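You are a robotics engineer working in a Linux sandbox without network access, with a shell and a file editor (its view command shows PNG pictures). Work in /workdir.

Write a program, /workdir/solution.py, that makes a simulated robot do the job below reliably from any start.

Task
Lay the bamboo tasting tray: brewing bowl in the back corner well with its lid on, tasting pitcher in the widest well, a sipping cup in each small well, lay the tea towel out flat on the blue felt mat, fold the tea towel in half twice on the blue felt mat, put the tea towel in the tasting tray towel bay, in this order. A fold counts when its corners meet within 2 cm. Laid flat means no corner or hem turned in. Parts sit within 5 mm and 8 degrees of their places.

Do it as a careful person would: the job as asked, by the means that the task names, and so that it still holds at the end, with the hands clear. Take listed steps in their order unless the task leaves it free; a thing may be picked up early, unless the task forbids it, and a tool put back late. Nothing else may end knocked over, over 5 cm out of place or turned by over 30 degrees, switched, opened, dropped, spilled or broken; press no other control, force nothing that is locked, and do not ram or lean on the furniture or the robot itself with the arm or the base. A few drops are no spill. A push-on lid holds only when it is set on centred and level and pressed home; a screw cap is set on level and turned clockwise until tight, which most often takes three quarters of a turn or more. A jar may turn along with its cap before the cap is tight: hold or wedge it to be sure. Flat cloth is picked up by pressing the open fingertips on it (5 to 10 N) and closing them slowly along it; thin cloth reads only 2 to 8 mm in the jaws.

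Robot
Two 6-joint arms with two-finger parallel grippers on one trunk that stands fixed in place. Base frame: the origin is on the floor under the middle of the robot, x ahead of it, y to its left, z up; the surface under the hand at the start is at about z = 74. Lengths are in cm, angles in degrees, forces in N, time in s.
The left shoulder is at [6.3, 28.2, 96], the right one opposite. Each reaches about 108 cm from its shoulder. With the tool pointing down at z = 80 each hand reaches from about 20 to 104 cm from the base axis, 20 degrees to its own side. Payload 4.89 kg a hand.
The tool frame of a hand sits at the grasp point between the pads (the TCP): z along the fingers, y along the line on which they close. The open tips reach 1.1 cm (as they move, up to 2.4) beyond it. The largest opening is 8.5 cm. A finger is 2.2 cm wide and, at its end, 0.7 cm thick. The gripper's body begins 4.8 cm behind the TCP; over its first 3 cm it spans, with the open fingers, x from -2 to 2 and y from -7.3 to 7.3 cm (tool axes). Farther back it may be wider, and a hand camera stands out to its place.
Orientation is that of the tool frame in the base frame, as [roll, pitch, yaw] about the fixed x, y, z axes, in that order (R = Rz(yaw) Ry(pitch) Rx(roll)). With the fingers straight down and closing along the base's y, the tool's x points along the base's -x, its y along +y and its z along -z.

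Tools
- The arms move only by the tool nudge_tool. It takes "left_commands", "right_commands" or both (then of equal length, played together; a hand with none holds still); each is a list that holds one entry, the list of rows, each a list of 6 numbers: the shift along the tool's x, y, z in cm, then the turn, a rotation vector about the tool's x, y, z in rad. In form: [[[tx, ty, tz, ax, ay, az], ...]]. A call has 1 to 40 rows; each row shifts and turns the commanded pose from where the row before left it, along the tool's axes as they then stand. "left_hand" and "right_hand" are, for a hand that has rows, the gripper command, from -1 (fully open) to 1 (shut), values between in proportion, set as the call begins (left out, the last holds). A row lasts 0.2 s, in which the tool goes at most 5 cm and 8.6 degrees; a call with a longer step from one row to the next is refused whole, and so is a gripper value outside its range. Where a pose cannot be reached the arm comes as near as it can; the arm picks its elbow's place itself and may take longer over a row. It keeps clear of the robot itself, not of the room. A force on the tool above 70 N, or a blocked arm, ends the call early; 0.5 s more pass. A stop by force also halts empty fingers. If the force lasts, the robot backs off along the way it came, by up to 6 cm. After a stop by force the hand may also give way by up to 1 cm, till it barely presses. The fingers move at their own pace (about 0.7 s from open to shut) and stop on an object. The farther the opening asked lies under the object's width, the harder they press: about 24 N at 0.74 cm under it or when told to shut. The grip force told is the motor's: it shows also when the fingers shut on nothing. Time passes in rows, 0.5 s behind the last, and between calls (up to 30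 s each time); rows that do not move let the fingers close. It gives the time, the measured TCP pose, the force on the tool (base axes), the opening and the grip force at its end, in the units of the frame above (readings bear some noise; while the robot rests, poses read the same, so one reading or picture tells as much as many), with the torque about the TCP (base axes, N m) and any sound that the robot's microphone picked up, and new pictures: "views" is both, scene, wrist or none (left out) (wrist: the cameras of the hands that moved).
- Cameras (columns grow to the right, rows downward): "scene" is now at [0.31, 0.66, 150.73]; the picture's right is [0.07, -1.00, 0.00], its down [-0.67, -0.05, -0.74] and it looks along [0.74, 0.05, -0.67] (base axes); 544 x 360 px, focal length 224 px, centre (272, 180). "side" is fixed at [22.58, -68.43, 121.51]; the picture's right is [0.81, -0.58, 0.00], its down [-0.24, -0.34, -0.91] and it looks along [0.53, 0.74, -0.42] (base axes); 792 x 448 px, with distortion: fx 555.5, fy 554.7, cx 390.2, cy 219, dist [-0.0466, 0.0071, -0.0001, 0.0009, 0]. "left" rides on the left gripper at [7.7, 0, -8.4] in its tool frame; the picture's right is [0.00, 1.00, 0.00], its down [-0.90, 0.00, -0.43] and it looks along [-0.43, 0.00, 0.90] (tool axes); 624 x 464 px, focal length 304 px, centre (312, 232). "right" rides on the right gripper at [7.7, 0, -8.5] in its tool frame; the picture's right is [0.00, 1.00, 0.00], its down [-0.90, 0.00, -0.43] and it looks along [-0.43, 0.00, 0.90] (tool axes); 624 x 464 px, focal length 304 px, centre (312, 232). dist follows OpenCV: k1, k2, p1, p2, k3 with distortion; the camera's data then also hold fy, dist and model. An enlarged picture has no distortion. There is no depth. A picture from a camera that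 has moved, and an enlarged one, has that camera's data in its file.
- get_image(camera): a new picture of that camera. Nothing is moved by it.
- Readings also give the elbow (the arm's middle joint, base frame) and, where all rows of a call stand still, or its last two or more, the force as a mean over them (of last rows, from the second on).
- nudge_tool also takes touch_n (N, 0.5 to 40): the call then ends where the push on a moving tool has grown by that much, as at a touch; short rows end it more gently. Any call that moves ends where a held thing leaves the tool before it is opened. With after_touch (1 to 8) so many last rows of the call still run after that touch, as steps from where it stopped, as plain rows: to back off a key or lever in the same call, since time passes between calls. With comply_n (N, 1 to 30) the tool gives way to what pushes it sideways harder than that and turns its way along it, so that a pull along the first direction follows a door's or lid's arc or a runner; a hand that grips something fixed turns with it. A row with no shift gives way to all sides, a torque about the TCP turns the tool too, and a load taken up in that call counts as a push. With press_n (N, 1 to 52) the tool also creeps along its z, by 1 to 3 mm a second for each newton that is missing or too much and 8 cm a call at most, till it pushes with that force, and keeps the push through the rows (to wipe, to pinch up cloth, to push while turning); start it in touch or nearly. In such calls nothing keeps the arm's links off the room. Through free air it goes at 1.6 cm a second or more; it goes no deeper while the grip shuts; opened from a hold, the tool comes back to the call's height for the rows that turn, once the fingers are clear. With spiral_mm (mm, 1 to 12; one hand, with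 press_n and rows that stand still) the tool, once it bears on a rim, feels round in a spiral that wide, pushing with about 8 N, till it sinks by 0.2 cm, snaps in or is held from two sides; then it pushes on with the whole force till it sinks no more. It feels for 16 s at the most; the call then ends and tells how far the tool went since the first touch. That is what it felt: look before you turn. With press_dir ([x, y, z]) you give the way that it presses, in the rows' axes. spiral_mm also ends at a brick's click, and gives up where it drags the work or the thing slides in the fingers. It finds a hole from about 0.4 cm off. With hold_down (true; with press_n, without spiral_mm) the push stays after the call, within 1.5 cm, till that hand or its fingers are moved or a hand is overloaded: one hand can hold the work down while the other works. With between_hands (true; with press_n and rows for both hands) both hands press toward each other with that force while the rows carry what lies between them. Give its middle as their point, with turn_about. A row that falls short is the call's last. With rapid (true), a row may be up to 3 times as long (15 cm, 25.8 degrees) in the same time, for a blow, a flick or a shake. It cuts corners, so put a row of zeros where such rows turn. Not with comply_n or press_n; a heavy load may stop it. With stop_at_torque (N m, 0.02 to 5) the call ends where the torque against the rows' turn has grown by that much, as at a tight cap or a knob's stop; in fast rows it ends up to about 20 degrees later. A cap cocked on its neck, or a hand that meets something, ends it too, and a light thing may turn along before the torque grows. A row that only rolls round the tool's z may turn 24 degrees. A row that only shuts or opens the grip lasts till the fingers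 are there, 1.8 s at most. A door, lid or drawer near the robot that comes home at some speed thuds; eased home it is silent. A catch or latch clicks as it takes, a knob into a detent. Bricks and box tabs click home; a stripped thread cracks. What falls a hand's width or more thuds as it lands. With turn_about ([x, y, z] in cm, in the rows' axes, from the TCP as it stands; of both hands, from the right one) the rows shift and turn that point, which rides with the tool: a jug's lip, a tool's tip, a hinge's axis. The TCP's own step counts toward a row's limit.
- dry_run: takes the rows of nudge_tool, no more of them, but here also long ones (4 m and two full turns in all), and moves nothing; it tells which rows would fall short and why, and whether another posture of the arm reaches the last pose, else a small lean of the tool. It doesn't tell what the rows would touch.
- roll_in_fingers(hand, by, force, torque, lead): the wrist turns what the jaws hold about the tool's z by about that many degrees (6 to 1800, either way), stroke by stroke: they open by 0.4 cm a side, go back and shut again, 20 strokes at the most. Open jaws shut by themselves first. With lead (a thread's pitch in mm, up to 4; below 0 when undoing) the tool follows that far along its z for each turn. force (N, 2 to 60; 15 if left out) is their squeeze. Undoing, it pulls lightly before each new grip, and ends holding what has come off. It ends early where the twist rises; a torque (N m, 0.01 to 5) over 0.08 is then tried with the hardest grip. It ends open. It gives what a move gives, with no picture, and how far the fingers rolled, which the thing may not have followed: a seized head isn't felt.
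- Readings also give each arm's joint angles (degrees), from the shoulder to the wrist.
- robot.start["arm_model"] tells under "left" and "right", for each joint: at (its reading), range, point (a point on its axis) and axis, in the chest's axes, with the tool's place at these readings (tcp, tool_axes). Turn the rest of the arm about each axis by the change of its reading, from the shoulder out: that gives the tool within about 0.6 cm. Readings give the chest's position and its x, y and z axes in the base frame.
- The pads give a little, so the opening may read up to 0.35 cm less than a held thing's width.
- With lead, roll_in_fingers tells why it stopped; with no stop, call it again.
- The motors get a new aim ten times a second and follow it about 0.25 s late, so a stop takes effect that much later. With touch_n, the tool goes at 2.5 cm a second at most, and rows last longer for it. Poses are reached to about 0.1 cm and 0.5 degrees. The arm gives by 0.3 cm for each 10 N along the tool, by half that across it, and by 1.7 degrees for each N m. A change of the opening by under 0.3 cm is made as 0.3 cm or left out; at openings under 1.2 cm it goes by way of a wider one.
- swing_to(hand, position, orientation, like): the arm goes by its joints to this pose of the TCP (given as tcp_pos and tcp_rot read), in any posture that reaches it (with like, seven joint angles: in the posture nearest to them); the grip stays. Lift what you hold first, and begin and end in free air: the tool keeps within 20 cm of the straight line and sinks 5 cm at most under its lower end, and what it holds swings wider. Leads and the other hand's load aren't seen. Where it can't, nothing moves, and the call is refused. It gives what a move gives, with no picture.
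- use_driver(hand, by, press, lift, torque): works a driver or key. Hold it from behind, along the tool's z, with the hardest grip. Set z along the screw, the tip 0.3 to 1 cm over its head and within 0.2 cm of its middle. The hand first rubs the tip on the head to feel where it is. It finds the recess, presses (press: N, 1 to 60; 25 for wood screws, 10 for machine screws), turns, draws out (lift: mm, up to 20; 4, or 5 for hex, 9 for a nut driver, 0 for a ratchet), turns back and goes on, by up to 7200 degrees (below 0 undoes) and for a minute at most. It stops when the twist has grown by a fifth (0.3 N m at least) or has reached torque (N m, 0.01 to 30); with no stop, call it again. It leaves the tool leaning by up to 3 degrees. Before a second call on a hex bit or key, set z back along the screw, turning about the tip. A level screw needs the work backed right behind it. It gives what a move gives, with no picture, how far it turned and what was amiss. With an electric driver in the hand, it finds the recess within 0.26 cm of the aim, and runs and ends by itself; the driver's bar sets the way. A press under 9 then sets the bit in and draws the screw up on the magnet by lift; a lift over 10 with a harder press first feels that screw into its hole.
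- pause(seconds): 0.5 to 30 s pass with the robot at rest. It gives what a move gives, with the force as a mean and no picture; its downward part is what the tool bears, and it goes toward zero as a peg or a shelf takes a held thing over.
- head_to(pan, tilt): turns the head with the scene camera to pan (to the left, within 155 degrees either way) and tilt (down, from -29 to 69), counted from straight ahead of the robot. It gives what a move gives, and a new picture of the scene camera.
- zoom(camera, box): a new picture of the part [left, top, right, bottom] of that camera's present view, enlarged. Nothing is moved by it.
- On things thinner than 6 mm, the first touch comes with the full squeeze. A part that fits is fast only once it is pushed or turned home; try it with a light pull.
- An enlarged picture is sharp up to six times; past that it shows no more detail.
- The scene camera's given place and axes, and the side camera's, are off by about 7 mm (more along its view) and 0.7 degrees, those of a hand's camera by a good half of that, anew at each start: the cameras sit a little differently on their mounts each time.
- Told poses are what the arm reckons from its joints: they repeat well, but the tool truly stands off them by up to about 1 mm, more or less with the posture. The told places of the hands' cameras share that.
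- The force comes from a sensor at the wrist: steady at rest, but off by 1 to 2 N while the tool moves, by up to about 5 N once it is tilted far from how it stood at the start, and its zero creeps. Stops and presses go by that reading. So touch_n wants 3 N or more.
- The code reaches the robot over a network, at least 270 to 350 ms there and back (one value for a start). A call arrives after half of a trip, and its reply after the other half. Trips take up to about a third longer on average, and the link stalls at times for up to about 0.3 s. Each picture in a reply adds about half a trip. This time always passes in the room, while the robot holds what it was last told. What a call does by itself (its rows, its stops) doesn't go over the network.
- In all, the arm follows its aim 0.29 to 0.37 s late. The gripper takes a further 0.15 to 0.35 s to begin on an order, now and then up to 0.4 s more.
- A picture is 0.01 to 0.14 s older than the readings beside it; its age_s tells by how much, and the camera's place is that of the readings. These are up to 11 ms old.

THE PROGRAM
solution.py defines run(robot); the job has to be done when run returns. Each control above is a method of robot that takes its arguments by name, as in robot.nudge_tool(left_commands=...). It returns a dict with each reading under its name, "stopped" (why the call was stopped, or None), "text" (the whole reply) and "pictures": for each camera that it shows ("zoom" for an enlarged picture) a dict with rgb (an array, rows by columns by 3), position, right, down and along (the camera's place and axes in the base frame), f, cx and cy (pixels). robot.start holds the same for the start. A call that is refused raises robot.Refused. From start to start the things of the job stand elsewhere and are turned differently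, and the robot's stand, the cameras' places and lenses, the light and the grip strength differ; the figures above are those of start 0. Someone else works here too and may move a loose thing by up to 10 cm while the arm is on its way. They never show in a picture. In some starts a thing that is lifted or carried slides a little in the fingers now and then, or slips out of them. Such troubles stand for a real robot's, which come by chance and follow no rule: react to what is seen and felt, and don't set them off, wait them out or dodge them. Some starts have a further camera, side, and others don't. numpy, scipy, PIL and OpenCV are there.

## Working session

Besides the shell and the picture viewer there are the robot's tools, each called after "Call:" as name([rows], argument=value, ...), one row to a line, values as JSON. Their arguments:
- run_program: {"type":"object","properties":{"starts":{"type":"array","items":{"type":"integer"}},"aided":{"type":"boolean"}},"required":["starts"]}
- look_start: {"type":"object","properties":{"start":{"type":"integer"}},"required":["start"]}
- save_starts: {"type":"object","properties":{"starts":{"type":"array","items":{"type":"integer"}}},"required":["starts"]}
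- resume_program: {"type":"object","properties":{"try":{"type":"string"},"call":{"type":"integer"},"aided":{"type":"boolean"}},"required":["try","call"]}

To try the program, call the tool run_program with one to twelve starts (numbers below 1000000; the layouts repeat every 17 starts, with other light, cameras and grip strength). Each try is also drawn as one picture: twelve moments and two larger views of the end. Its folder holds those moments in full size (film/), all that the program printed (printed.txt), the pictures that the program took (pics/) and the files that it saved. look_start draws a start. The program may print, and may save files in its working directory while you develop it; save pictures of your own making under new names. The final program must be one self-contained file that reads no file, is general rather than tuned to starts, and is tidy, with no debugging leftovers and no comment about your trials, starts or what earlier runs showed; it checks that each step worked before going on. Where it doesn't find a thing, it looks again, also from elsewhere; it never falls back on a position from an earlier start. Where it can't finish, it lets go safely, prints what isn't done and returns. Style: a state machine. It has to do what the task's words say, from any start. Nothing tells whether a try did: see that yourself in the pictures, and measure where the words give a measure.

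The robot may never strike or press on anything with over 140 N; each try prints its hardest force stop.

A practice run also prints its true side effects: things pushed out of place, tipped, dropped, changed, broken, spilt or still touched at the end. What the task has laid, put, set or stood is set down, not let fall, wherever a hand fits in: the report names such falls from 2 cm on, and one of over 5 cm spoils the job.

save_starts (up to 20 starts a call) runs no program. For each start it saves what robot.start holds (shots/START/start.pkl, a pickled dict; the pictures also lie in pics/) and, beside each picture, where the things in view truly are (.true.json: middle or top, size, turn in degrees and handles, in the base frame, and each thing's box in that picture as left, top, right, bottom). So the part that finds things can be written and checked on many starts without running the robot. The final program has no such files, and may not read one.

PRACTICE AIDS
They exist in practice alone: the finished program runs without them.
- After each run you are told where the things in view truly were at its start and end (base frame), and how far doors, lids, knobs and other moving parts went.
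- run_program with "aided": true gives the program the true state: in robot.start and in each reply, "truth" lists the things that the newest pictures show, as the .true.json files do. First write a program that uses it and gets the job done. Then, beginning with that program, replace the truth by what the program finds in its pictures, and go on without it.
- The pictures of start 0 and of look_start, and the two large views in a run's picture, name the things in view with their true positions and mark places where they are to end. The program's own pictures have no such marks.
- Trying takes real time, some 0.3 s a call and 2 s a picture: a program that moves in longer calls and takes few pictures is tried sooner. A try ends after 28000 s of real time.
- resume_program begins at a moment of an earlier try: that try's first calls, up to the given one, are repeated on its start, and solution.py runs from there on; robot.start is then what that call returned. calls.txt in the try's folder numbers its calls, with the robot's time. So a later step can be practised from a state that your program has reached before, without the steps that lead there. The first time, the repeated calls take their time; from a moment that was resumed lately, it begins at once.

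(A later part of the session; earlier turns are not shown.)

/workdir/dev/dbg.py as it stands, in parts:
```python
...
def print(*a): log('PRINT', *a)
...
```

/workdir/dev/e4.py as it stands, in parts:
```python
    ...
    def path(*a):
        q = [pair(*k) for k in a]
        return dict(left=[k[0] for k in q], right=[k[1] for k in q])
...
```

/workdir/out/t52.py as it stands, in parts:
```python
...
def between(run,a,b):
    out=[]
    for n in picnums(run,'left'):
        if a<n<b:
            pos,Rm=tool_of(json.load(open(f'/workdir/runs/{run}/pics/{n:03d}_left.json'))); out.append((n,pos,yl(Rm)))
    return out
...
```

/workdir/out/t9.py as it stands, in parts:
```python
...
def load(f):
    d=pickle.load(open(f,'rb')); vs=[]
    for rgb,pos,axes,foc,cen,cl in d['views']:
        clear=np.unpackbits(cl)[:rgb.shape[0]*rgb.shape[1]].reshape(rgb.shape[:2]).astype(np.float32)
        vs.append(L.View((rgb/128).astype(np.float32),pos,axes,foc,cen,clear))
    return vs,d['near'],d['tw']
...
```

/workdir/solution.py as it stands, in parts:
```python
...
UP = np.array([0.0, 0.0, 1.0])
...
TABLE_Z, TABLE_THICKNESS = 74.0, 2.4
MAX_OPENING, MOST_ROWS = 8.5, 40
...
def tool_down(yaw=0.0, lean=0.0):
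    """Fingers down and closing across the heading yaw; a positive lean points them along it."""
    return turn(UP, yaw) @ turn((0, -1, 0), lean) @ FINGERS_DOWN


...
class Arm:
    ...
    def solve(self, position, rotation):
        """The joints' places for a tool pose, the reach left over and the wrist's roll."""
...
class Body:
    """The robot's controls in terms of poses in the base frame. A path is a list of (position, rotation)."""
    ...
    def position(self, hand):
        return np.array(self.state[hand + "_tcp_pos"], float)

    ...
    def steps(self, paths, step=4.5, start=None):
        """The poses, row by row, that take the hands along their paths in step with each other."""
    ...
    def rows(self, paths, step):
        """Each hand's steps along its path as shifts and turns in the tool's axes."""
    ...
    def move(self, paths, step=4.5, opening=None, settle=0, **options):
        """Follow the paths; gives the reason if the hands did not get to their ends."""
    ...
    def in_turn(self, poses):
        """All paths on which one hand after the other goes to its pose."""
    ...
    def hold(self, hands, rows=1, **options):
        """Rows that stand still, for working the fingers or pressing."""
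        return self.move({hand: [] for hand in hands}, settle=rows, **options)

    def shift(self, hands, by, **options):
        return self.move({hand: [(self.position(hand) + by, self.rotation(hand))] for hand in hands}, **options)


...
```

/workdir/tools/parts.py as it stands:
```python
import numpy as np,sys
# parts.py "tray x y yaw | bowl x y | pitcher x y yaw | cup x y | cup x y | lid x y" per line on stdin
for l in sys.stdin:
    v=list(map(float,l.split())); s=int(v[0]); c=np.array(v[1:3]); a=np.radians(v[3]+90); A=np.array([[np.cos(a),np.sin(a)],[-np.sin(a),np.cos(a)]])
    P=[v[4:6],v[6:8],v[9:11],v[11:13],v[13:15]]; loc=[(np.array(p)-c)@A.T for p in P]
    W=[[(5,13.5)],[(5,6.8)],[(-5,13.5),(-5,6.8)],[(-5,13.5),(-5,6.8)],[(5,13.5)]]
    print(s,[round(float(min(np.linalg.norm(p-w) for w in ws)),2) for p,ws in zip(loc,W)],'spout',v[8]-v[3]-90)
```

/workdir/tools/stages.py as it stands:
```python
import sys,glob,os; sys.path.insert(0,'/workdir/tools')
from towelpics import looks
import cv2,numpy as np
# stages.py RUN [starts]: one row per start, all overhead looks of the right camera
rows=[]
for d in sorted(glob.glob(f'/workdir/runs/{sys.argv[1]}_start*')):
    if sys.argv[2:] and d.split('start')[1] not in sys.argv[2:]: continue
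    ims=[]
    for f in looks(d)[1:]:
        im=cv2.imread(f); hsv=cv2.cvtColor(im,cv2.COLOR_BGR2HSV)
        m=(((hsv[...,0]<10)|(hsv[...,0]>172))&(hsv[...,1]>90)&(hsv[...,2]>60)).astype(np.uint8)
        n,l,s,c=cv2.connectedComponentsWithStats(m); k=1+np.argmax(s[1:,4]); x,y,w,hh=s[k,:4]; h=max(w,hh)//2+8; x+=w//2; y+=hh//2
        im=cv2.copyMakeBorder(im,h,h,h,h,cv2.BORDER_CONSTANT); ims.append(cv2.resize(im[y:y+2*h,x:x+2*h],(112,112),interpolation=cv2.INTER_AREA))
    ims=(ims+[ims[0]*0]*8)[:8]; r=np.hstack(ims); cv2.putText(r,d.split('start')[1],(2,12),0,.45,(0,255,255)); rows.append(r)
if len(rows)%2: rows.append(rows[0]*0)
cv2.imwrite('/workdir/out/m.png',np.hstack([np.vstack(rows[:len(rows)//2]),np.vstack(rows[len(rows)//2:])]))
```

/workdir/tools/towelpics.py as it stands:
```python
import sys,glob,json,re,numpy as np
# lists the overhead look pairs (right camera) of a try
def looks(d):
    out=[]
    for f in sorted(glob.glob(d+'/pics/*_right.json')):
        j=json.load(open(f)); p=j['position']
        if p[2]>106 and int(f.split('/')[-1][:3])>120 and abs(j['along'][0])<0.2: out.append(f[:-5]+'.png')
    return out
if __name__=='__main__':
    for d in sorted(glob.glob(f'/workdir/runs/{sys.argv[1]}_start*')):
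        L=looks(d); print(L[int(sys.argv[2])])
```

```bash
cd /workdir && python tools/parts.py <<'EOF'
146 72.3 32.0 -94 78.3 45.3 77.8 38.4 -4 68.3 46.0 67.9 39.3 78.3 45.3
147 73.4 36.6 -89 78.1 50.4 78.2 43.5 -1 68.1 50.0 68.3 43.4 78.1 50.4
148 74.0 30.4 -93 79.7 43.8 79.3 37.0 -2 69.8 44.2 69.3 37.4 79.7 43.7
149 73.9 32.3 -85 77.6 46.2 78.1 39.6 6 67.7 45.4 68.2 38.8 77.5 46.3
150 72.3 36.4 -92 77.8 49.8 77.6 43.2 -3 67.8 50.2 67.7 43.6 77.7 49.8
151 74.5 31.7 -92 79.9 45.1 79.6 38.5 0 69.8 45.4 69.6 38.9 79.9 45.3
152 72.1 30.2 -92 77.5 43.6 77.3 36.9 -1 67.5 43.9 67.4 37.2 77.4 43.6
153 73.7 30.3 -91 78.9 43.8 78.8 37.0 -1 69.0 43.8 68.8 37.1 79.0 43.9
154 72.2 36.6 -86 76.3 50.6 76.7 43.8 5 66.2 49.7 66.8 43.3 76.3 50.6
155 74.0 32.7 -86 77.9 46.7 78.3 39.9 4 68.0 46.0 68.5 39.3 77.8 46.7
156 72.8 36.4 -96 79.0 49.5 78.3 42.7 -5 69.0 50.3 68.6 43.9 79.0 49.5
157 71.5 35.5 -88 76.0 49.3 76.3 42.4 2 66.4 42.2 66.1 48.8 76.0 49.3
EOF
python - <<'EOF'
import numpy as np
C={146:[[64.9, 19.3, 75.8], [65.3, 19.8, 75.4], [65.3, 19.6, 74.9], [65.6, 19.0, 76.1]],
147:[[67.2, 22.9, 75.0], [67.5, 23.0, 74.8], [67.6, 22.9, 74.7], [67.8, 22.9, 75.3]],
148:[[66.6, 17.3, 74.9], [67.1, 17.2, 74.8], [67.3, 17.0, 74.7], [67.1, 17.4, 75.4]],
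149:[[67.4, 19.1, 74.8], [68.5, 19.2, 74.7], [68.1, 19.5, 74.7], [67.6, 18.9, 74.9]],
150:[[65.2, 23.2, 75.0], [65.5, 23.4, 74.9], [65.3, 23.3, 74.7], [65.9, 23.2, 75.4]],
151:[[66.9, 18.7, 75.0], [67.5, 18.9, 74.9], [67.4, 18.7, 74.7], [67.4, 18.8, 75.4]],
152:[[65.2, 17.0, 75.0], [65.8, 17.2, 74.9], [65.7, 17.0, 74.7], [66.1, 17.0, 75.5]],
153:[[67.6, 17.1, 74.9], [68.4, 17.2, 74.9], [68.1, 16.9, 74.7], [68.2, 17.0, 75.3]],
154:[[66.6, 22.9, 75.4], [66.9, 22.9, 75.3], [66.8, 22.7, 74.9], [67.3, 22.9, 75.9]],
155:[[68.1, 18.7, 75.0], [68.5, 18.9, 74.9], [68.5, 18.9, 74.7], [68.9, 18.7, 75.2]],
156:[[64.6, 23.7, 75.0], [64.6, 23.7, 74.8], [64.7, 23.4, 74.7], [65.5, 23.7, 75.3]],
157:[[65.3, 22.1, 75.1], [65.5, 21.6, 74.8], [65.4, 21.6, 74.7], [66.2, 21.7, 75.1]]}
print({k: round(float(np.linalg.norm(np.array(c)[:,None]-np.array(c)[None],axis=2).max()),2) for k,c in C.items()})
EOF
python tools/stages.py 051; cmp solution.py keep/sol051.py && echo same
```

```text
146 [0.19, 0.05, 0.19, 0.2, 0.19] spout 0.0
147 [0.22, 0.08, 0.07, 0.09, 0.22] spout -2.0
148 [0.18, 0.09, 0.1, 0.08, 0.08] spout 1.0
149 [0.11, 0.21, 0.1, 0.21, 0.23] spout 1.0
150 [0.09, 0.19, 0.14, 0.28, 0.11] spout -1.0
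151 [0.11, 0.22, 0.18, 0.27, 0.29] spout 2.0
152 [0.11, 0.09, 0.08, 0.07, 0.19] spout 1.0
153 [0.1, 0.02, 0.11, 0.09, 0.2] spout 0.0
154 [0.19, 0.07, 0.07, 0.27, 0.19] spout 1.0
155 [0.24, 0.22, 0.19, 0.17, 0.31] spout 0.0
156 [0.27, 0.19, 0.24, 0.22, 0.27] spout 1.0
157 [0.14, 0.08, 0.16, 0.07, 0.14] spout 0.0
{146: 1.37, 147: 0.67, 148: 0.83, 149: 1.11, 150: 0.93, 151: 0.71, 152: 1.03, 153: 0.81, 154: 1.14, 155: 0.82, 156: 1.04, 157: 0.98}
same
```

View /workdir/out/m.png

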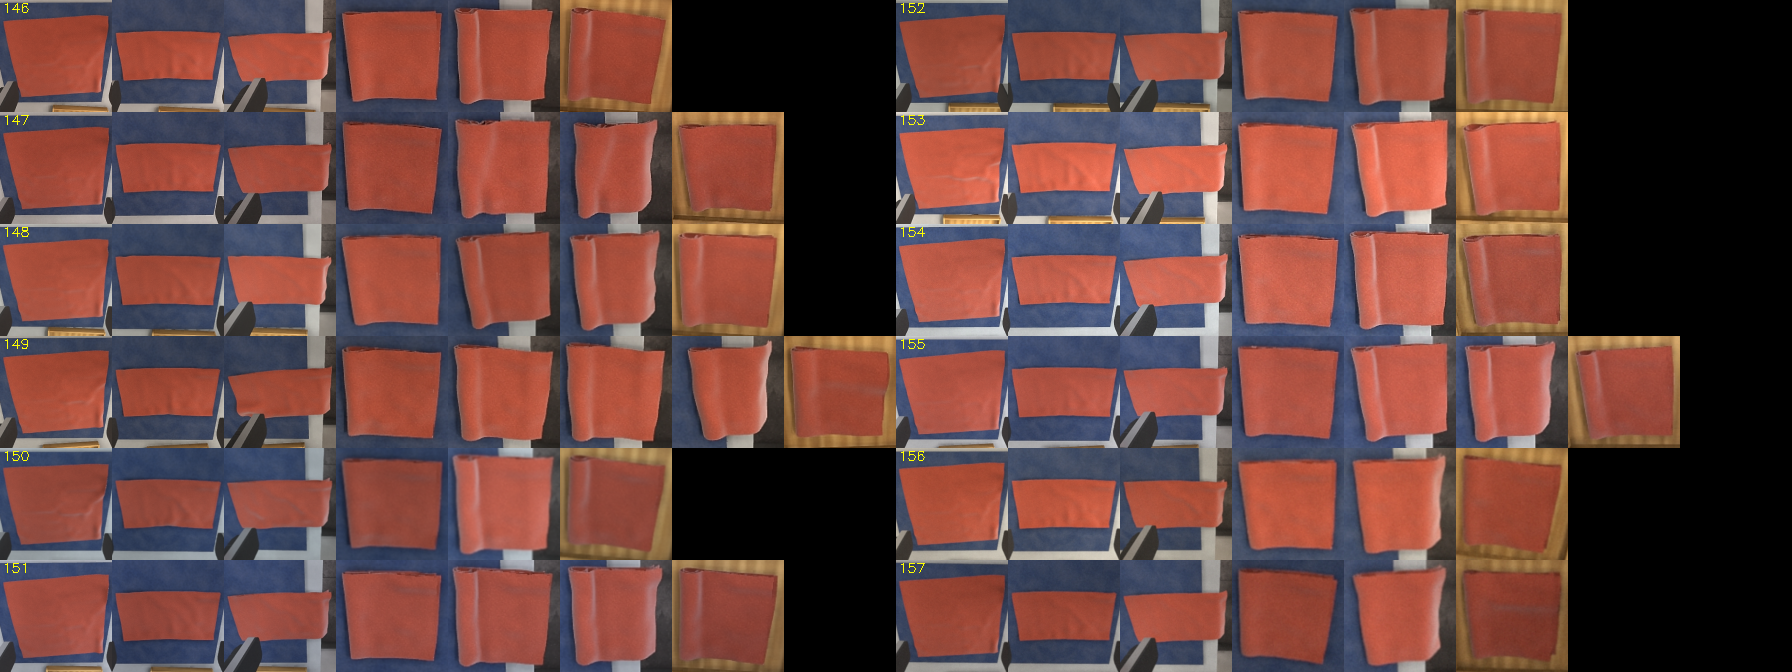

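Call:
run_program(starts=[158,159,160,161,162,163,164,165,166,167,168,169])

```text
start 158: the program ran to its end; ended at 1518 s after 730 calls; force stops 0; side effects: none; picture: runs/052_start158/film.png
truly, at the start (base frame, cm): bamboo tasting tray middle [73.3, 36.4, 75.1], turned -94.0 degrees; brewing bowl middle [97.3, 47.7, 76.4], turned 16.0 degrees; tasting pitcher middle [94.0, 28.0, 76.4], turned 0.0 degrees; sipping cup middle [91.6, 17.1, 75.4], turned 4.0 degrees; sipping cup middle [100.4, 19.0, 75.4], turned 5.0 degrees; brewing bowl lid middle [97.5, 35.9, 75.3], turned 3.0 degrees; tea towel middle [77.4, -31.9, 75.4], its own corners [[80.0, -33.5, 74.1], [85.5, -37.3, 74.1], [72.6, -39.1, 74.1], [66.9, -22.2, 74.7]], 37% lying open; blue felt mat top [81.0, -5.5, 74.4], turned -90.0 degrees; tasting tray towel bay top [72.8, 29.6, 74.6], turned -94.0 degrees
truly, at the end (base frame, cm): bamboo tasting tray middle [73.2, 36.3, 75.1], turned -94.0 degrees; brewing bowl middle [79.2, 49.6, 77.7], turned 31.0 degrees; tasting pitcher middle [78.7, 42.8, 77.7], turned -4.0 degrees; sipping cup middle [69.2, 50.3, 76.7], turned 4.0 degrees; sipping cup middle [68.7, 43.6, 76.7], turned 81.0 degrees; brewing bowl lid middle [79.1, 49.6, 80.8], turned 18.0 degrees; tea towel middle [73.5, 30.9, 75.6], its own corners [[69.7, 34.4, 75.9], [68.0, 24.8, 77.2], [66.8, 23.6, 75.9], [71.1, 29.5, 74.7]], 24% lying open; blue felt mat top [81.0, -5.5, 74.4], turned -90.0 degrees; tasting tray towel bay top [72.7, 29.6, 74.6], turned -94.0 degrees; bamboo size sign middle [74.0, -56.0, 80.9], turned -85.0 degrees; folded green t-shirt middle [74.3, -55.7, 77.1], turned -89.0 degrees; folded green t-shirt middle [75.4, -56.4, 75.0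], turned -91.0 degrees; lacquer tray middle [94.5, -55.0, 74.6], turned -90.0 degrees
stow_square: the fingers did not catch all layers
stow_square: the fingers did not catch all layers
stow_square: the fingers did not catch all layers
Done.

start 159: the program ran to its end; ended at 673 s after 336 calls; force stops 0; side effects: none; picture: runs/052_start159/film.png
truly, at the start (base frame, cm): bamboo tasting tray middle [72.8, 34.3, 75.1], turned -91.0 degrees; brewing bowl middle [97.0, 44.5, 76.4], turned -24.0 degrees; tasting pitcher middle [93.6, 26.7, 76.4], turned 4.0 degrees; sipping cup middle [89.1, 18.6, 75.4], turned -23.0 degrees; sipping cup middle [103.5, 18.4, 75.4], turned -5.0 degrees; brewing bowl lid middle [95.8, 35.2, 75.3], turned 4.0 degrees; tea towel middle [77.4, -31.9, 75.4], its own corners [[80.0, -33.5, 74.1], [85.5, -37.3, 74.1], [72.6, -39.1, 74.1], [66.9, -22.2, 74.7]], 37% lying open; blue felt mat top [81.0, -5.5, 74.4], turned -90.0 degrees; tasting tray towel bay top [72.6, 27.5, 74.6], turned -91.0 degrees; bamboo size sign middle [74.0, -56.0, 80.9], turned -85.0 degrees; folded green t-shirt middle [74.3, -55.7, 77.1], turned -89.0 degrees; folded green t-shirt middle [75.4, -56.4, 75.0], turned -91.0 degrees; lacquer tray middle [94.5, -55.0, 74.6], turned -90.0 degrees
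truly, at the end (base frame, cm): bamboo tasting tray middle [72.8, 34.3, 75.1], turned -91.0 degrees; brewing bowl middle [78.0, 47.8, 77.7], turned -8.0 degrees; tasting pitcher middle [77.9, 41.0, 77.7], turned -1.0 degrees; sipping cup middle [68.2, 48.0, 76.7], turned -17.0 degrees; sipping cup middle [67.9, 41.2, 76.7], turned 70.0 degrees; brewing bowl lid middle [77.9, 47.9, 80.8], turned 18.0 degrees; tea towel middle [73.1, 27.5, 75.2], its own corners [[66.5, 21.0, 76.2], [66.4, 21.3, 76.1], [66.2, 21.0, 75.9], [67.5, 20.9, 76.2]], 26% lying open; blue felt mat top [81.0, -5.5, 74.4], turned -90.0 degrees; tasting tray towel bay top [72.6, 27.5, 74.6], turned -91.0 degrees; bamboo size sign middle [74.0, -56.0, 80.9], turned -85.0 degrees; folded green t-shirt middle [74.3, -55.7, 77.1], turned -89.0 degrees; folded green t-shirt middle [75.4, -56.4, 75.0], turned -91.0 degrees; lacquer tray middle [94.5, -55.0, 74.6], turned -90.0 degrees
Done.

start 160: the program ran to its end; ended at 609 s after 296 calls; force stops 0; side effects: none; picture: runs/052_start160/film.png
truly, at the start (base frame, cm): bamboo tasting tray middle [74.0, 35.4, 75.1], turned -88.0 degrees; brewing bowl middle [92.3, 44.0, 76.4], turned 4.0 degrees; tasting pitcher middle [91.5, 27.5, 76.4], turned -6.0 degrees; sipping cup middle [90.3, 15.4, 75.4], turned -2.0 degrees; sipping cup middle [104.9, 16.1, 75.4], turned 22.0 degrees; brewing bowl lid middle [94.0, 35.7, 75.3], turned -6.0 degrees; tea towel middle [77.4, -31.9, 75.4], its own corners [[80.0, -33.5, 74.1], [85.5, -37.3, 74.1], [72.6, -39.1, 74.1], [66.9, -22.2, 74.7]], 37% lying open; blue felt mat top [81.0, -5.5, 74.4], turned -90.0 degrees; tasting tray towel bay top [74.2, 28.6, 74.6], turned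 -88.0 degrees; bamboo size sign middle [74.0, -56.0, 80.9], turned -85.0 degrees; folded green t-shirt middle [74.3, -55.7, 77.1], turned -89.0 degrees; folded green t-shirt middle [75.4, -56.4, 75.0], turned -91.0 degrees
truly, at the end (base frame, cm): bamboo tasting tray middle [74.0, 35.4, 75.1], turned -89.0 degrees; brewing bowl middle [78.5, 49.1, 77.7], turned -11.0 degrees; tasting pitcher middle [78.7, 42.3, 77.7], turned 2.0 degrees; sipping cup middle [68.6, 48.7, 76.7], turned -2.0 degrees; sipping cup middle [68.8, 42.2, 76.7], turned 111.0 degrees; brewing bowl lid middle [78.5, 49.1, 80.8], turned -7.0 degrees; tea towel middle [74.1, 28.5, 75.1], its own corners [[67.2, 21.9, 75.1], [68.0, 21.6, 74.8], [67.7, 21.7, 74.7], [68.0, 21.7, 75.5]], 25% lying open; blue felt mat top [81.0, -5.5, 74.4], turned -90.0 degrees; tasting tray towel bay top [74.2, 28.6, 74.6], turned -89.0 degrees; bamboo size sign middle [74.0, -56.0, 80.9], turned -85.0 degrees; folded green t-shirt middle [74.3, -55.7, 77.1], turned -89.0 degrees; folded green t-shirt middle [75.4, -56.4, 75.0], turned -91.0 degrees; lacquer tray middle [94.5, -55.0, 74.6], turned -90.0 degrees
Done.

start 161: the program ran to its end; ended at 629 s after 308 calls; force stops 0; side effects: none; picture: runs/052_start161/film.png
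truly, at the start (base frame, cm): bamboo tasting tray middle [74.0, 32.0, 75.1], turned -90.0 degrees; brewing bowl middle [96.0, 47.1, 76.4], turned -3.0 degrees; tasting pitcher middle [91.9, 27.1, 76.4], turned -2.0 degrees; sipping cup middle [91.3, 14.8, 75.4], turned -3.0 degrees; sipping cup middle [100.4, 12.9, 75.4], turned 26.0 degrees; brewing bowl lid middle [92.5, 35.7, 75.3], turned 27.0 degrees; tea towel middle [77.4, -31.9, 75.4], its own corners [[80.0, -33.5, 74.1], [85.5, -37.3, 74.1], [72.6, -39.1, 74.1], [66.9, -22.2, 74.7]], 37% lying open; blue felt mat top [81.0, -5.5, 74.4], turned -90.0 degrees; tasting tray towel bay top [74.0, 25.2, 74.6], turned -90.0 degrees; bamboo size sign middle [74.0, -56.0, 80.9], turned -85.0 degrees; folded green t-shirt middle [74.3, -55.7, 77.1], turned -89.0 degrees
truly, at the end (base frame, cm): bamboo tasting tray middle [74.0, 32.0, 75.1], turned -90.0 degrees; brewing bowl middle [79.0, 45.6, 77.7], turned -1.0 degrees; tasting pitcher middle [79.0, 38.8, 77.7], turned 1.0 degrees; sipping cup middle [69.0, 45.6, 76.7], turned -2.0 degrees; sipping cup middle [69.0, 39.0, 76.7], turned 101.0 degrees; brewing bowl lid middle [78.9, 45.7, 80.8], turned -3.0 degrees; tea towel middle [74.3, 25.7, 75.1], its own corners [[67.5, 18.6, 75.1], [68.2, 18.9, 75.0], [67.9, 18.9, 74.7], [68.8, 18.5, 75.6]], 26% lying open; blue felt mat top [81.0, -5.5, 74.4], turned -90.0 degrees; tasting tray towel bay top [74.0, 25.2, 74.6], turned -90.0 degrees; bamboo size sign middle [74.0, -56.0, 80.9], turned -85.0 degrees; folded green t-shirt middle [74.3, -55.7, 77.1], turned -89.0 degrees; folded green t-shirt middle [75.4, -56.4, 75.0], turned -91.0 degrees; lacquer tray middle [94.5, -55.0, 74.6], turned -90.0 degrees
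Done.

start 162: the program ran to its end; ended at 591 s after 296 calls; force stops 0; side effects: none; picture: runs/052_start162/film.png
truly, at the start (base frame, cm): bamboo tasting tray middle [74.6, 33.8, 75.1], turned -89.0 degrees; brewing bowl middle [97.5, 47.7, 76.4], turned -1.0 degrees; tasting pitcher middle [94.3, 27.3, 76.4], turned -4.0 degrees; sipping cup middle [91.3, 14.4, 75.4], turned -11.0 degrees; sipping cup middle [101.4, 19.7, 75.4], turned -2.0 degrees; brewing bowl lid middle [91.2, 39.7, 75.3], turned 1.0 degrees; tea towel middle [77.4, -31.9, 75.4], its own corners [[80.0, -33.5, 74.1], [85.5, -37.3, 74.1], [72.6, -39.1, 74.1], [66.9, -22.2, 74.7]], 37% lying open; blue felt mat top [81.0, -5.5, 74.4], turned -90.0 degrees; tasting tray towel bay top [74.7, 27.0, 74.6], turned -89.0 degrees; bamboo size sign middle [74.0, -56.0, 80.9], turned -85.0 degrees; folded green t-shirt middle [74.3, -55.7, 77.1], turned -89.0 degrees
truly, at the end (base frame, cm): bamboo tasting tray middle [74.5, 33.8, 75.1], turned -89.0 degrees; brewing bowl middle [79.2, 47.5, 77.7], turned 14.0 degrees; tasting pitcher middle [79.3, 40.7, 77.7], turned 1.0 degrees; sipping cup middle [69.1, 47.2, 76.7], turned -11.0 degrees; sipping cup middle [69.4, 40.7, 76.7], turned 43.0 degrees; brewing bowl lid middle [79.2, 47.5, 80.8], turned -29.0 degrees; tea towel middle [74.7, 27.3, 75.0], its own corners [[68.3, 20.5, 75.3], [68.4, 20.4, 75.1], [68.3, 20.0, 74.7], [68.8, 20.4, 75.5]], 25% lying open; blue felt mat top [81.0, -5.5, 74.4], turned -90.0 degrees; tasting tray towel bay top [74.7, 27.0, 74.6], turned -89.0 degrees; bamboo size sign middle [74.0, -56.0, 80.9], turned -85.0 degrees; folded green t-shirt middle [74.3, -55.7, 77.1],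 turned -89.0 degrees; folded green t-shirt middle [75.4, -56.4, 75.0], turned -91.0 degrees; lacquer tray middle [94.5, -55.0, 74.6], turned -90.0 degrees
Done.

start 163: the program ran to its end; ended at 644 s after 312 calls; force stops 0; side effects: none; picture: runs/052_start163/film.png
truly, at the start (base frame, cm): bamboo tasting tray middle [72.3, 32.0, 75.1], turned -94.0 degrees; brewing bowl middle [94.5, 45.7, 76.4], turned 5.0 degrees; tasting pitcher middle [90.5, 24.4, 76.4], turned -9.0 degrees; sipping cup middle [89.6, 16.9, 75.4], turned -2.0 degrees; sipping cup middle [99.0, 15.8, 75.4], turned 11.0 degrees; brewing bowl lid middle [96.7, 35.4, 75.3], turned -15.0 degrees; tea towel middle [77.4, -31.9, 75.4], its own corners [[80.0, -33.5, 74.1], [85.5, -37.3, 74.1], [72.6, -39.1, 74.1], [66.9, -22.2, 74.7]], 37% lying open; blue felt mat top [81.0, -5.5, 74.4], turned -90.0 degrees; tasting tray towel bay top [71.8, 25.2, 74.6], turned -94.0 degrees; bamboo size sign middle [74.0, -56.0, 80.9], turned -85.0 degrees; folded green t-shirt middle [74.3, -55.7, 77.1], turned -89.0 degrees; folded green t-shirt middle [75.4, -56.4, 75.0], turned -91.0 degrees
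truly, at the end (base frame, cm): bamboo tasting tray middle [72.3, 32.0, 75.1], turned -94.0 degrees; brewing bowl middle [78.3, 45.2, 77.7], turned -24.0 degrees; tasting pitcher middle [77.7, 38.4, 77.7], turned -4.0 degrees; sipping cup middle [68.3, 45.9, 76.7], turned -32.0 degrees; sipping cup middle [67.8, 39.2, 76.7], turned 88.0 degrees; brewing bowl lid middle [78.1, 45.3, 80.8], turned 0.0 degrees; tea towel middle [72.6, 25.7, 75.1], its own corners [[65.4, 18.9, 75.1], [66.7, 19.3, 75.2], [66.3, 19.2, 74.8], [66.1, 18.9, 75.6]], 26% lying open; blue felt mat top [81.0, -5.5, 74.4], turned -90.0 degrees; tasting tray towel bay top [71.8, 25.2, 74.6], turned -94.0 degrees; bamboo size sign middle [74.0, -56.0, 80.9], turned -85.0 degrees; folded green t-shirt middle [74.3, -55.7, 77.1], turned -89.0 degrees; folded green t-shirt middle [75.4, -56.4, 75.0], turned -91.0 degrees; lacquer tray middle [94.5, -55.0, 74.6], turned -90.0 degrees
Done.

start 164: the program ran to its end; ended at 626 s after 308 calls; force stops 0; side effects: none; picture: runs/052_start164/film.png
truly, at the start (base frame, cm): bamboo tasting tray middle [73.4, 36.6, 75.1], turned -89.0 degrees; brewing bowl middle [98.4, 43.9, 76.4], turned 2.0 degrees; tasting pitcher middle [94.1, 27.2, 76.4], turned -5.0 degrees; sipping cup middle [90.1, 15.4, 75.4], turned -16.0 degrees; sipping cup middle [102.1, 9.8, 75.4], turned -13.0 degrees; brewing bowl lid middle [90.5, 35.5, 75.3], turned 1.0 degrees; tea towel middle [77.4, -31.9, 75.4], its own corners [[80.0, -33.5, 74.1], [85.5, -37.3, 74.1], [72.6, -39.1, 74.1], [66.9, -22.2, 74.7]], 37% lying open; blue felt mat top [81.0, -5.5, 74.4], turned -90.0 degrees; tasting tray towel bay top [73.6, 29.8, 74.6], turned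 -89.0 degrees
truly, at the end (base frame, cm): bamboo tasting tray middle [73.4, 36.6, 75.1], turned -89.0 degrees; brewing bowl middle [78.2, 50.3, 77.7], turned 17.0 degrees; tasting pitcher middle [78.3, 43.6, 77.7], turned -2.0 degrees; sipping cup middle [68.1, 50.2, 76.7], turned -15.0 degrees; sipping cup middle [68.4, 43.4, 76.7], turned 47.0 degrees; brewing bowl lid middle [78.1, 50.2, 80.8], turned -15.0 degrees; tea towel middle [73.4, 29.9, 75.1], its own corners [[66.6, 22.7, 75.0], [67.5, 23.0, 74.8], [67.4, 23.1, 74.7], [67.1, 22.7, 75.2]], 26% lying open; blue felt mat top [81.0, -5.5, 74.4], turned -90.0 degrees; tasting tray towel bay top [73.6, 29.8, 74.6], turned -89.0 degrees; bamboo size sign middle [74.0, -56.0, 80.9], turned -85.0 degrees; folded green t-shirt middle [74.3, -55.7, 77.1], turned -89.0 degrees; folded green t-shirt middle [75.4, -56.4, 75.0], turned -91.0 degrees; lacquer tray middle [94.5, -55.0, 74.6], turned -90.0 degrees
Done.

start 165: the program ran to its end; ended at 583 s after 294 calls; force stops 0; side effects: none; picture: runs/052_start165/film.png
truly, at the start (base frame, cm): bamboo tasting tray middle [74.0, 30.4, 75.1], turned -93.0 degrees; brewing bowl middle [97.6, 45.5, 76.4], turned 23.0 degrees; tasting pitcher middle [90.8, 27.0, 76.4], turned 7.0 degrees; sipping cup middle [90.7, 15.9, 75.4], turned 9.0 degrees; sipping cup middle [101.3, 6.0, 75.4], turned 34.0 degrees; brewing bowl lid middle [95.9, 34.7, 75.3], turned 1.0 degrees; tea towel middle [77.4, -31.9, 75.4], its own corners [[80.0, -33.5, 74.1], [85.5, -37.3, 74.1], [72.6, -39.1, 74.1], [66.9, -22.2, 74.7]], 37% lying open; blue felt mat top [81.0, -5.5, 74.4], turned -90.0 degrees; tasting tray towel bay top [73.6, 23.7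, 74.6], turned -93.0 degrees; bamboo size sign middle [74.0, -56.0, 80.9], turned -85.0 degrees; folded green t-shirt middle [74.3, -55.7, 77.1], turned -89.0 degrees; folded green t-shirt middle [75.4, -56.4, 75.0], turned -91.0 degrees
truly, at the end (base frame, cm): bamboo tasting tray middle [74.0, 30.4, 75.1], turned -93.0 degrees; brewing bowl middle [79.7, 43.9, 77.7], turned 39.0 degrees; tasting pitcher middle [79.4, 37.1, 77.7], turned -2.0 degrees; sipping cup middle [69.6, 44.3, 76.7], turned 10.0 degrees; sipping cup middle [69.4, 37.6, 76.7], turned 123.0 degrees; brewing bowl lid middle [79.8, 43.8, 80.8], turned 15.0 degrees; tea towel middle [73.6, 23.7, 75.0], its own corners [[66.6, 17.3, 75.0], [66.6, 17.4, 74.9], [66.4, 17.2, 74.7], [67.5, 17.2, 75.3]], 26% lying open; blue felt mat top [81.0, -5.5, 74.4], turned -90.0 degrees; tasting tray towel bay top [73.6, 23.7, 74.6], turned -93.0 degrees; bamboo size sign middle [74.0, -56.0, 80.9], turned -85.0 degrees; folded green t-shirt middle [74.3, -55.7, 77.1], turned -89.0 degrees; folded green t-shirt middle [75.4, -56.4, 75.0], turned -91.0 degrees; lacquer tray middle [94.5, -55.0, 74.6], turned -90.0 degrees
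Done.

start 166: the program ran to its end; ended at 661 s after 326 calls; force stops 0; side effects: none; picture: runs/052_start166/film.png
truly, at the start (base frame, cm): bamboo tasting tray middle [73.9, 32.3, 75.1], turned -85.0 degrees; brewing bowl middle [92.6, 45.8, 76.4], turned 20.0 degrees; tasting pitcher middle [90.8, 25.4, 76.4], turned 8.0 degrees; sipping cup middle [91.0, 14.0, 75.4], turned 32.0 degrees; sipping cup middle [99.7, 19.5, 75.4], turned -18.0 degrees; brewing bowl lid middle [94.6, 36.0, 75.3], turned -13.0 degrees; tea towel middle [77.4, -31.9, 75.4], its own corners [[80.0, -33.5, 74.1], [85.5, -37.3, 74.1], [72.6, -39.1, 74.1], [66.9, -22.2, 74.7]], 37% lying open; blue felt mat top [81.0, -5.5, 74.4], turned -90.0 degrees; tasting tray towel bay top [74.4, 25.5, 74.6], turned -85.0 degrees; bamboo size sign middle [74.0, -56.0, 80.9], turned -85.0 degrees; folded green t-shirt middle [74.3, -55.7, 77.1], turned -89.0 degrees; folded green t-shirt middle [75.4, -56.4, 75.0], turned -91.0 degrees
truly, at the end (base frame, cm): bamboo tasting tray middle [73.8, 32.3, 75.1], turned -86.0 degrees; brewing bowl middle [77.6, 46.3, 77.7], turned 20.0 degrees; tasting pitcher middle [78.2, 39.5, 77.7], turned 6.0 degrees; sipping cup middle [67.7, 45.5, 76.7], turned 31.0 degrees; sipping cup middle [68.2, 38.8, 76.7], turned 63.0 degrees; brewing bowl lid middle [77.4, 46.4, 80.8], turned -14.0 degrees; tea towel middle [74.2, 25.9, 75.1], its own corners [[68.0, 18.5, 74.9], [68.8, 18.5, 74.9], [68.7, 18.4, 74.7], [68.6, 18.4, 75.3]], 25% lying open; blue felt mat top [81.0, -5.5, 74.4], turned -90.0 degrees; tasting tray towel bay top [74.3, 25.5, 74.6], turned -86.0 degrees; bamboo size sign middle [74.0, -56.0, 80.9], turned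 -85.0 degrees; folded green t-shirt middle [74.3, -55.7, 77.1], turned -89.0 degrees; folded green t-shirt middle [75.4, -56.4, 75.0], turned -91.0 degrees; lacquer tray middle [94.5, -55.0, 74.6], turned -90.0 degrees
Done.

start 167: the program ran to its end; ended at 295 s after 162 calls; force stops 0; side effects: none; picture: runs/052_start167/film.png
truly, at the start (base frame, cm): bamboo tasting tray middle [72.4, 36.4, 75.1], turned -92.0 degrees; brewing bowl middle [93.6, 48.6, 76.4], turned 34.0 degrees; tasting pitcher middle [94.4, 27.0, 76.4], turned 0.0 degrees; sipping cup middle [88.9, 19.9, 75.4], turned -2.0 degrees; sipping cup middle [101.8, 10.7, 75.4], turned 26.0 degrees; brewing bowl lid middle [96.1, 37.6, 75.3], turned 14.0 degrees; tea towel middle [77.4, -31.9, 75.4], its own corners [[80.0, -33.5, 74.1], [85.5, -37.3, 74.1], [72.6, -39.1, 74.1], [66.9, -22.2, 74.7]], 37% lying open; blue felt mat top [81.0, -5.5, 74.4], turned -90.0 degrees; tasting tray towel bay top [72.1, 29.6, 74.6], turned -92.0 degrees
truly, at the end (base frame, cm): bamboo tasting tray middle [72.4, 36.4, 75.1], turned -92.0 degrees; brewing bowl middle [77.9, 49.9, 77.7], turned 34.0 degrees; tasting pitcher middle [77.6, 43.2, 77.7], turned -2.0 degrees; sipping cup middle [67.9, 50.2, 76.7], turned -18.0 degrees; sipping cup middle [107.1, 13.2, 75.4], turned 26.0 degrees; brewing bowl lid middle [77.9, 50.1, 80.8], turned 29.0 degrees; tea towel middle [77.4, -31.9, 75.4], its own corners [[80.0, -33.5, 74.1], [85.5, -37.3, 74.1], [72.6, -39.1, 74.1], [66.9, -22.2, 74.7]], 37% lying open; blue felt mat top [81.0, -5.5, 74.4], turned -90.0 degrees; tasting tray towel bay top [72.1, 29.6, 74.6], turned -92.0 degrees; bamboo size sign middle [74.0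, -56.0, 80.9], turned -85.0 degrees; folded green t-shirt middle [74.3, -55.7, 77.1], turned -89.0 degrees; folded green t-shirt middle [75.4, -56.4, 75.0], turned -91.0 degrees; lacquer tray middle [94.5, -55.0, 74.6], turned -90.0 degrees
inspect_tray: the arm fell short
inspect_tray: the arm fell short
inspect_tray: the arm fell short
inspect_tray: the arm fell short
inspect_tray: the arm fell short
inspect_tray: the arm fell short
Not done: lay the tea things in the tray; lay the towel out flat on the mat; fold the towel in half; fold it in half again; put it in the bay

start 168: the program ran to its end; ended at 666 s after 339 calls; force stops 0; side effects: none; picture: runs/052_start168/film.png
truly, at the start (base frame, cm): bamboo tasting tray middle [74.5, 31.7, 75.1], turned -92.0 degrees; brewing bowl middle [91.9, 49.5, 76.4], turned 23.0 degrees; tasting pitcher middle [90.9, 27.7, 76.4], turned -5.0 degrees; sipping cup middle [90.9, 19.9, 75.4], turned -17.0 degrees; sipping cup middle [102.3, 14.4, 75.4], turned -4.0 degrees; brewing bowl lid middle [91.9, 38.4, 75.3], turned 27.0 degrees; tea towel middle [77.4, -31.9, 75.4], its own corners [[80.0, -33.5, 74.1], [85.5, -37.3, 74.1], [72.6, -39.1, 74.1], [66.9, -22.2, 74.7]], 37% lying open; blue felt mat top [81.0, -5.5, 74.4], turned -90.0 degrees; tasting tray towel bay top [74.3, 24.9, 74.6], turned -92.0 degrees; bamboo size sign middle [74.0, -56.0, 80.9], turned -85.0 degrees; folded green t-shirt middle [74.3, -55.7, 77.1], turned -89.0 degrees; folded green t-shirt middle [75.4, -56.4, 75.0], turned -91.0 degrees
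truly, at the end (base frame, cm): bamboo tasting tray middle [74.5, 31.7, 75.1], turned -92.0 degrees; brewing bowl middle [79.9, 45.2, 77.7], turned 23.0 degrees; tasting pitcher middle [79.8, 38.3, 77.7], turned 0.0 degrees; sipping cup middle [70.1, 45.3, 76.8], turned -12.0 degrees; sipping cup middle [69.8, 38.7, 76.7], turned 65.0 degrees; brewing bowl lid middle [79.9, 45.1, 80.8], turned 12.0 degrees; tea towel middle [74.8, 25.1, 75.1], its own corners [[67.7, 18.4, 75.0], [68.2, 18.6, 75.0], [68.1, 18.7, 74.7], [68.7, 18.3, 75.9]], 25% lying open; blue felt mat top [81.0, -5.5, 74.4], turned -90.0 degrees; tasting tray towel bay top [74.3, 24.9, 74.6], turned -92.0 degrees; bamboo size sign middle [74.0, -56.0, 80.9], turned -85.0 degrees; folded green t-shirt middle [74.3, -55.7, 77.1], turned -89.0 degrees; folded green t-shirt middle [75.4, -56.4, 75.0], turned -91.0 degrees; lacquer tray middle [94.5, -55.0, 74.6], turned -90.0 degrees
The sipping cup has slid in the fingers.
Done.

start 169: the program ran to its end; ended at 638 s after 314 calls; force stops 0; side effects: none; picture: runs/052_start169/film.png
truly, at the start (base frame, cm): bamboo tasting tray middle [72.1, 30.2, 75.1], turned -92.0 degrees; brewing bowl middle [94.3, 45.8, 76.4], turned -1.0 degrees; tasting pitcher middle [90.1, 26.1, 76.4], turned -25.0 degrees; sipping cup middle [90.1, 14.0, 75.4], turned -12.0 degrees; sipping cup middle [102.8, 13.1, 75.4], turned 21.0 degrees; brewing bowl lid middle [95.5, 36.0, 75.3], turned 27.0 degrees; tea towel middle [77.4, -31.9, 75.4], its own corners [[80.0, -33.5, 74.1], [85.5, -37.3, 74.1], [72.6, -39.1, 74.1], [66.9, -22.2, 74.7]], 37% lying open; blue felt mat top [81.0, -5.5, 74.4], turned -90.0 degrees; tasting tray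 towel bay top [72.0, 23.4, 74.6], turned -92.0 degrees; bamboo size sign middle [74.0, -56.0, 80.9], turned -85.0 degrees; folded green t-shirt middle [74.3, -55.7, 77.1], turned -89.0 degrees; folded green t-shirt middle [75.4, -56.4, 75.0], turned -91.0 degrees
truly, at the end (base frame, cm): bamboo tasting tray middle [72.1, 30.2, 75.1], turned -92.0 degrees; brewing bowl middle [77.4, 43.6, 77.7], turned -1.0 degrees; tasting pitcher middle [77.2, 36.9, 77.7], turned 0.0 degrees; sipping cup middle [67.4, 43.9, 76.7], turned -43.0 degrees; sipping cup middle [67.3, 37.3, 76.7], turned 111.0 degrees; brewing bowl lid middle [77.3, 43.6, 80.8], turned 27.0 degrees; tea towel middle [71.6, 23.6, 75.0], its own corners [[64.4, 17.1, 75.0], [64.2, 17.2, 74.9], [64.4, 17.2, 74.7], [65.0, 17.7, 75.3]], 26% lying open; blue felt mat top [81.0, -5.5, 74.4], turned -90.0 degrees; tasting tray towel bay top [72.0, 23.4, 74.6], turned -92.0 degrees; bamboo size sign middle [74.0, -56.0, 80.9], turned -85.0 degrees; folded green t-shirt middle [74.3, -55.7, 77.1], turned -89.0 degrees; folded green t-shirt middle [75.4, -56.4, 75.0], turned -91.0 degrees; lacquer tray middle [94.5, -55.0, 74.6], turned -90.0 degrees
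slide_strip: the fingers did not catch the towel
Done.
```

```bash
cd /workdir; tail -22 runs/052_start167/calls.txt | cut -c1-150; python - <<'EOF'
import sys; sys.path.insert(0,'/workdir/out')
from t52 import *
for n,pos,y in between('052_start167',135,999): print(n,np.round(pos,1),y)
EOF
python - <<'EOF'
import cv2,numpy as np
im=cv2.imread('/workdir/runs/052_start167/film.png'); cv2.imwrite('/workdir/out/a.png',cv2.resize(im[400:],None,fx=.9,fy=.9,interpolation=cv2.INTER_AREA))
EOF
```

```text
141 259.0 s nudge_tool
142 259.3 s get_image
143 261.5 s nudge_tool
144 261.8 s get_image
145 273.0 s nudge_tool
146 273.4 s get_image
147 275.4 s nudge_tool
148 275.8 s get_image
149 277.4 s nudge_tool
150 279.1 s nudge_tool
151 280.3 s nudge_tool
152 282.0 s nudge_tool
153 283.2 s nudge_tool
154 284.6 s nudge_tool
155 285.9 s nudge_tool
156 287.2 s nudge_tool
157 288.5 s nudge_tool
158 289.8 s nudge_tool
159 291.1 s nudge_tool
160 292.3 s nudge_tool
161 293.6 s nudge_tool
162 295.1 s nudge_tool
137 [90.  35.4 96.9] (-110, -25)
140 [76.  35.4 96.9] (-110, -25)
142 [86.  18.4 97. ] (-110, -25)
144 [80.1  2.4 96.9] (-110, -25)
147 [88.8 19.6 87.3] (-90, -30)
149 [88.8 19.6 80.6] (-90, -30)
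152 [88.8 19.8 77.4] (-90, -30)
154 [88.9 19.7 81.4] (-90, -30)
157 [67.8 50.1 81.4] (-105, -30)
168 [90.1 35.3 96.8] (-110, -25)
170 [76.  35.4 96.9] (-110, -25)
172 [86.  18.4 96.8] (-110, -25)
175 [80.1  2.3 97. ] (-110, -25)
177 [101.8  10.4  87.3] (-30, 25)
180 [101.8  10.6  80.6] (-30, 25)
```

View /workdir/out/a.png

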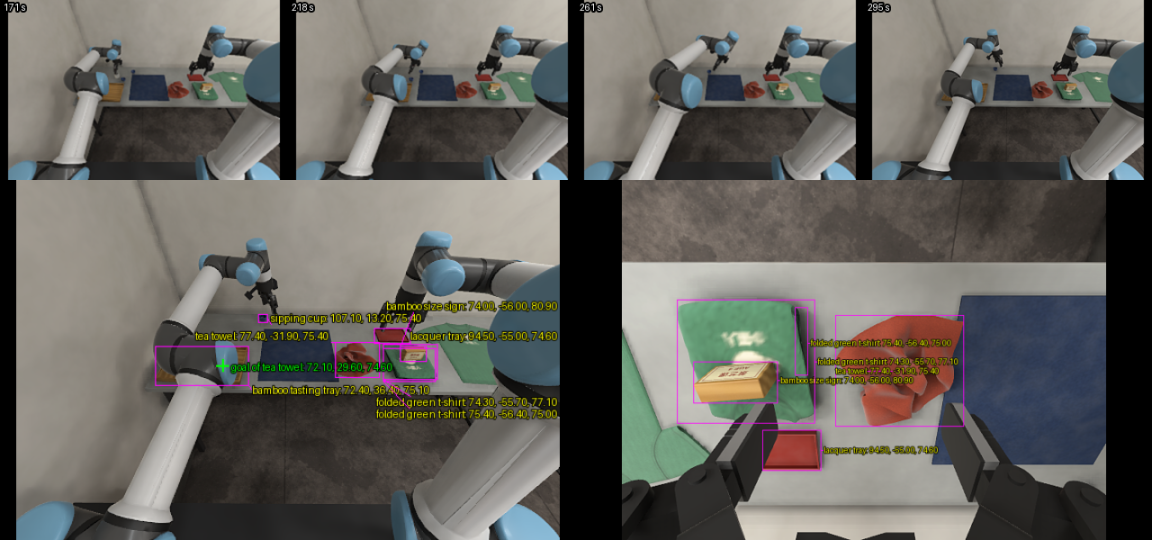

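```bash
cd /workdir && cat > dev/x53.py <<'EOF'

def run(robot):
    real = robot.start
    class R:
        start = dict(real, pictures={})
        def __getattr__(s, n): return getattr(robot, n)
    if "arm_model" not in real:
        import pickle
        R.start["arm_model"] = ARM_MODEL
    b = Body(R())
    def show(tag):
        print(tag, b.position("left"), b.state["left_tcp_rot"], b.state["left_joint angles"], 'spare %.2f' % b.arm["left"].solve(*b.pose("left"))["spare"])
    show("start")
    print(b.shift(["left"], (TABLE_Z + 15 - b.position("left")[2]) * UP)); show("up"); print(b.state["text"][:260])
    b.hold(["left"], opening=MAX_OPENING); show("open")
    pose = (np.array([80.0, 2.5, 97.0]), tool_down(-110, -25))
    way = next(filter(b.is_free, b.in_turn({"left": pose})))
    print([round(b.arm["left"].solve(*s["left"])["spare"], 2) for s in b.steps(way)])
    print(robot.dry_run(left_commands=[b.rows(way, 4.5)["left"]])["text"][:500])
    print(b.move(way)); show("travel"); print(b.state["text"][:400])
EOF
python - <<'EOF'
import pickle,glob
s=pickle.load(open(sorted(glob.glob('/workdir/shots/*/start.pkl'))[0],'rb'))
import json
open('/workdir/out/arm.py','w').write('\nARM_MODEL = '+json.dumps(s['arm_model'],default=lambda a:a.tolist())+'\n')
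EOF
cat src/p*.py out/arm.py dev/x53.py > solution.py && python -m py_compile solution.py
```

```text
(no output)
```

Call:
resume_program(try="052_start167", call=148)

```text
start 167: the program crashed; ended at 276 s after 0 calls; force stops 0; side effects: none; picture: runs/053_start167/film.png
truly, at the start (base frame, cm): bamboo tasting tray middle [72.4, 36.4, 75.1], turned -92.0 degrees; brewing bowl middle [93.6, 48.6, 76.4], turned 34.0 degrees; tasting pitcher middle [94.4, 27.0, 76.4], turned 0.0 degrees; sipping cup middle [88.9, 19.9, 75.4], turned -2.0 degrees; sipping cup middle [101.8, 10.7, 75.4], turned 26.0 degrees; brewing bowl lid middle [96.1, 37.6, 75.3], turned 14.0 degrees; tea towel middle [77.4, -31.9, 75.4], its own corners [[80.0, -33.5, 74.1], [85.5, -37.3, 74.1], [72.6, -39.1, 74.1], [66.9, -22.2, 74.7]], 37% lying open; blue felt mat top [81.0, -5.5, 74.4], turned -90.0 degrees; tasting tray towel bay top [72.1, 29.6, 74.6], turned -92.0 degrees
truly, at the end (base frame, cm): bamboo tasting tray middle [72.4, 36.4, 75.1], turned -92.0 degrees; brewing bowl middle [77.9, 49.9, 77.7], turned 34.0 degrees; tasting pitcher middle [77.6, 43.2, 77.7], turned -2.0 degrees; sipping cup middle [67.9, 50.2, 76.7], turned -18.0 degrees; sipping cup middle [107.1, 13.2, 75.4], turned 26.0 degrees; brewing bowl lid middle [77.9, 50.1, 80.8], turned 29.0 degrees; tea towel middle [77.4, -31.9, 75.4], its own corners [[80.0, -33.5, 74.1], [85.5, -37.3, 74.1], [72.6, -39.1, 74.1], [66.9, -22.2, 74.7]], 37% lying open; blue felt mat top [81.0, -5.5, 74.4], turned -90.0 degrees; tasting tray towel bay top [72.1, 29.6, 74.6], turned -92.0 degrees; bamboo size sign middle [74.0, -56.0, 80.9], turned -85.0 degrees; folded green t-shirt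 middle [74.3, -55.7, 77.1], turned -89.0 degrees; folded green t-shirt middle [75.4, -56.4, 75.0], turned -91.0 degrees; lacquer tray middle [94.5, -55.0, 74.6], turned -90.0 degrees
Traceback (most recent call last):
  File "solution.py", line 1875, in <module>
    ARM_MODEL = {"left": {"at": [-1.43, 21.87, 0.0, 82.46, 104.35, 89.97, -1.43], "range": [[-170.0, 170.0], [-95.0, 112.0], [0.0, 0.0], [2.0, 164.0], [-66.0, 273.0], [-170.0, 170.0], [-175.0, 175.0]], "point": [[6.0, 42.0, 0.0], [6.35, 28.2, 0.0], [6.35, 28.2, 0.0], [21.84, 41.7, 39.44], [59.81, 42.65, 29.74], [60.13, 29.95, 29.74], [70.13, 30.19, 19.75]], "axis": [[0.0, 0.0, -1.0], [-0.025, 0.9997, 0.0], [0.0, 0.0, 0.0], [-0.025, 0.9997, 0.0], [0.025, -0.9997, 0.0], [0.9997, 0.025, 0.0004], [-0.0004, 0.0005, 1.0]], "slides": [false, false, false, false, false, false, false], "tcp": [70.14, 30.19, 5.54], "tool_axes": [[-1.0, 0.0, -0.0004], [0.0, 1.0, -0.0005], [0.0004, -0.0005, -1.0]]}, "right": {"at": [10.18, 16.8, 0.0, 91.49, 108.35, 89.99, 10.15], "range": [[-170.0, 170.0], [-95.0, 112.0], [0.0, 0.0], [2.0, 164.0], [-66.0, 273.0], [-170.0, 170.0], [-175.0, 175.0]], "point": [[6.0, -42.0, 0.0], [3.56, -28.42, 0.0], [3.56, -28.42, 0.0], [17.97, -39.14, 40.69], [54.6, -32.57, 28.38], [52.36, -20.07, 28.38], [62.21, -18.3, 18.39]], "axis": [[0.0, 0.0, 1.0], [-0.1767, 0.9843, 0.0], [0.0, 0.0, 0.0], [-0.1767, 0.9843, 0.0], [0.1767, -0.9843, 0.0], [-0.9843, -0.1767, -0.001], [0.0009, 0.0003, -1.0]], "slides": [false, false, false, false, false, false, false], "tcp": [62.22, -18.29, 4.18], "tool_axes": [[-1.0, -0.0005, -0.0009], [-0.0005, 1.0, 0.0003], [0.0009, 0.0003, -1.0]]}}
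                                                                                                                                                                                                                                                                                                                                                                                                                                                                                                                                                      ^^^^^
NameError: name 'false' is not defined. Did you mean: 'False'?
```

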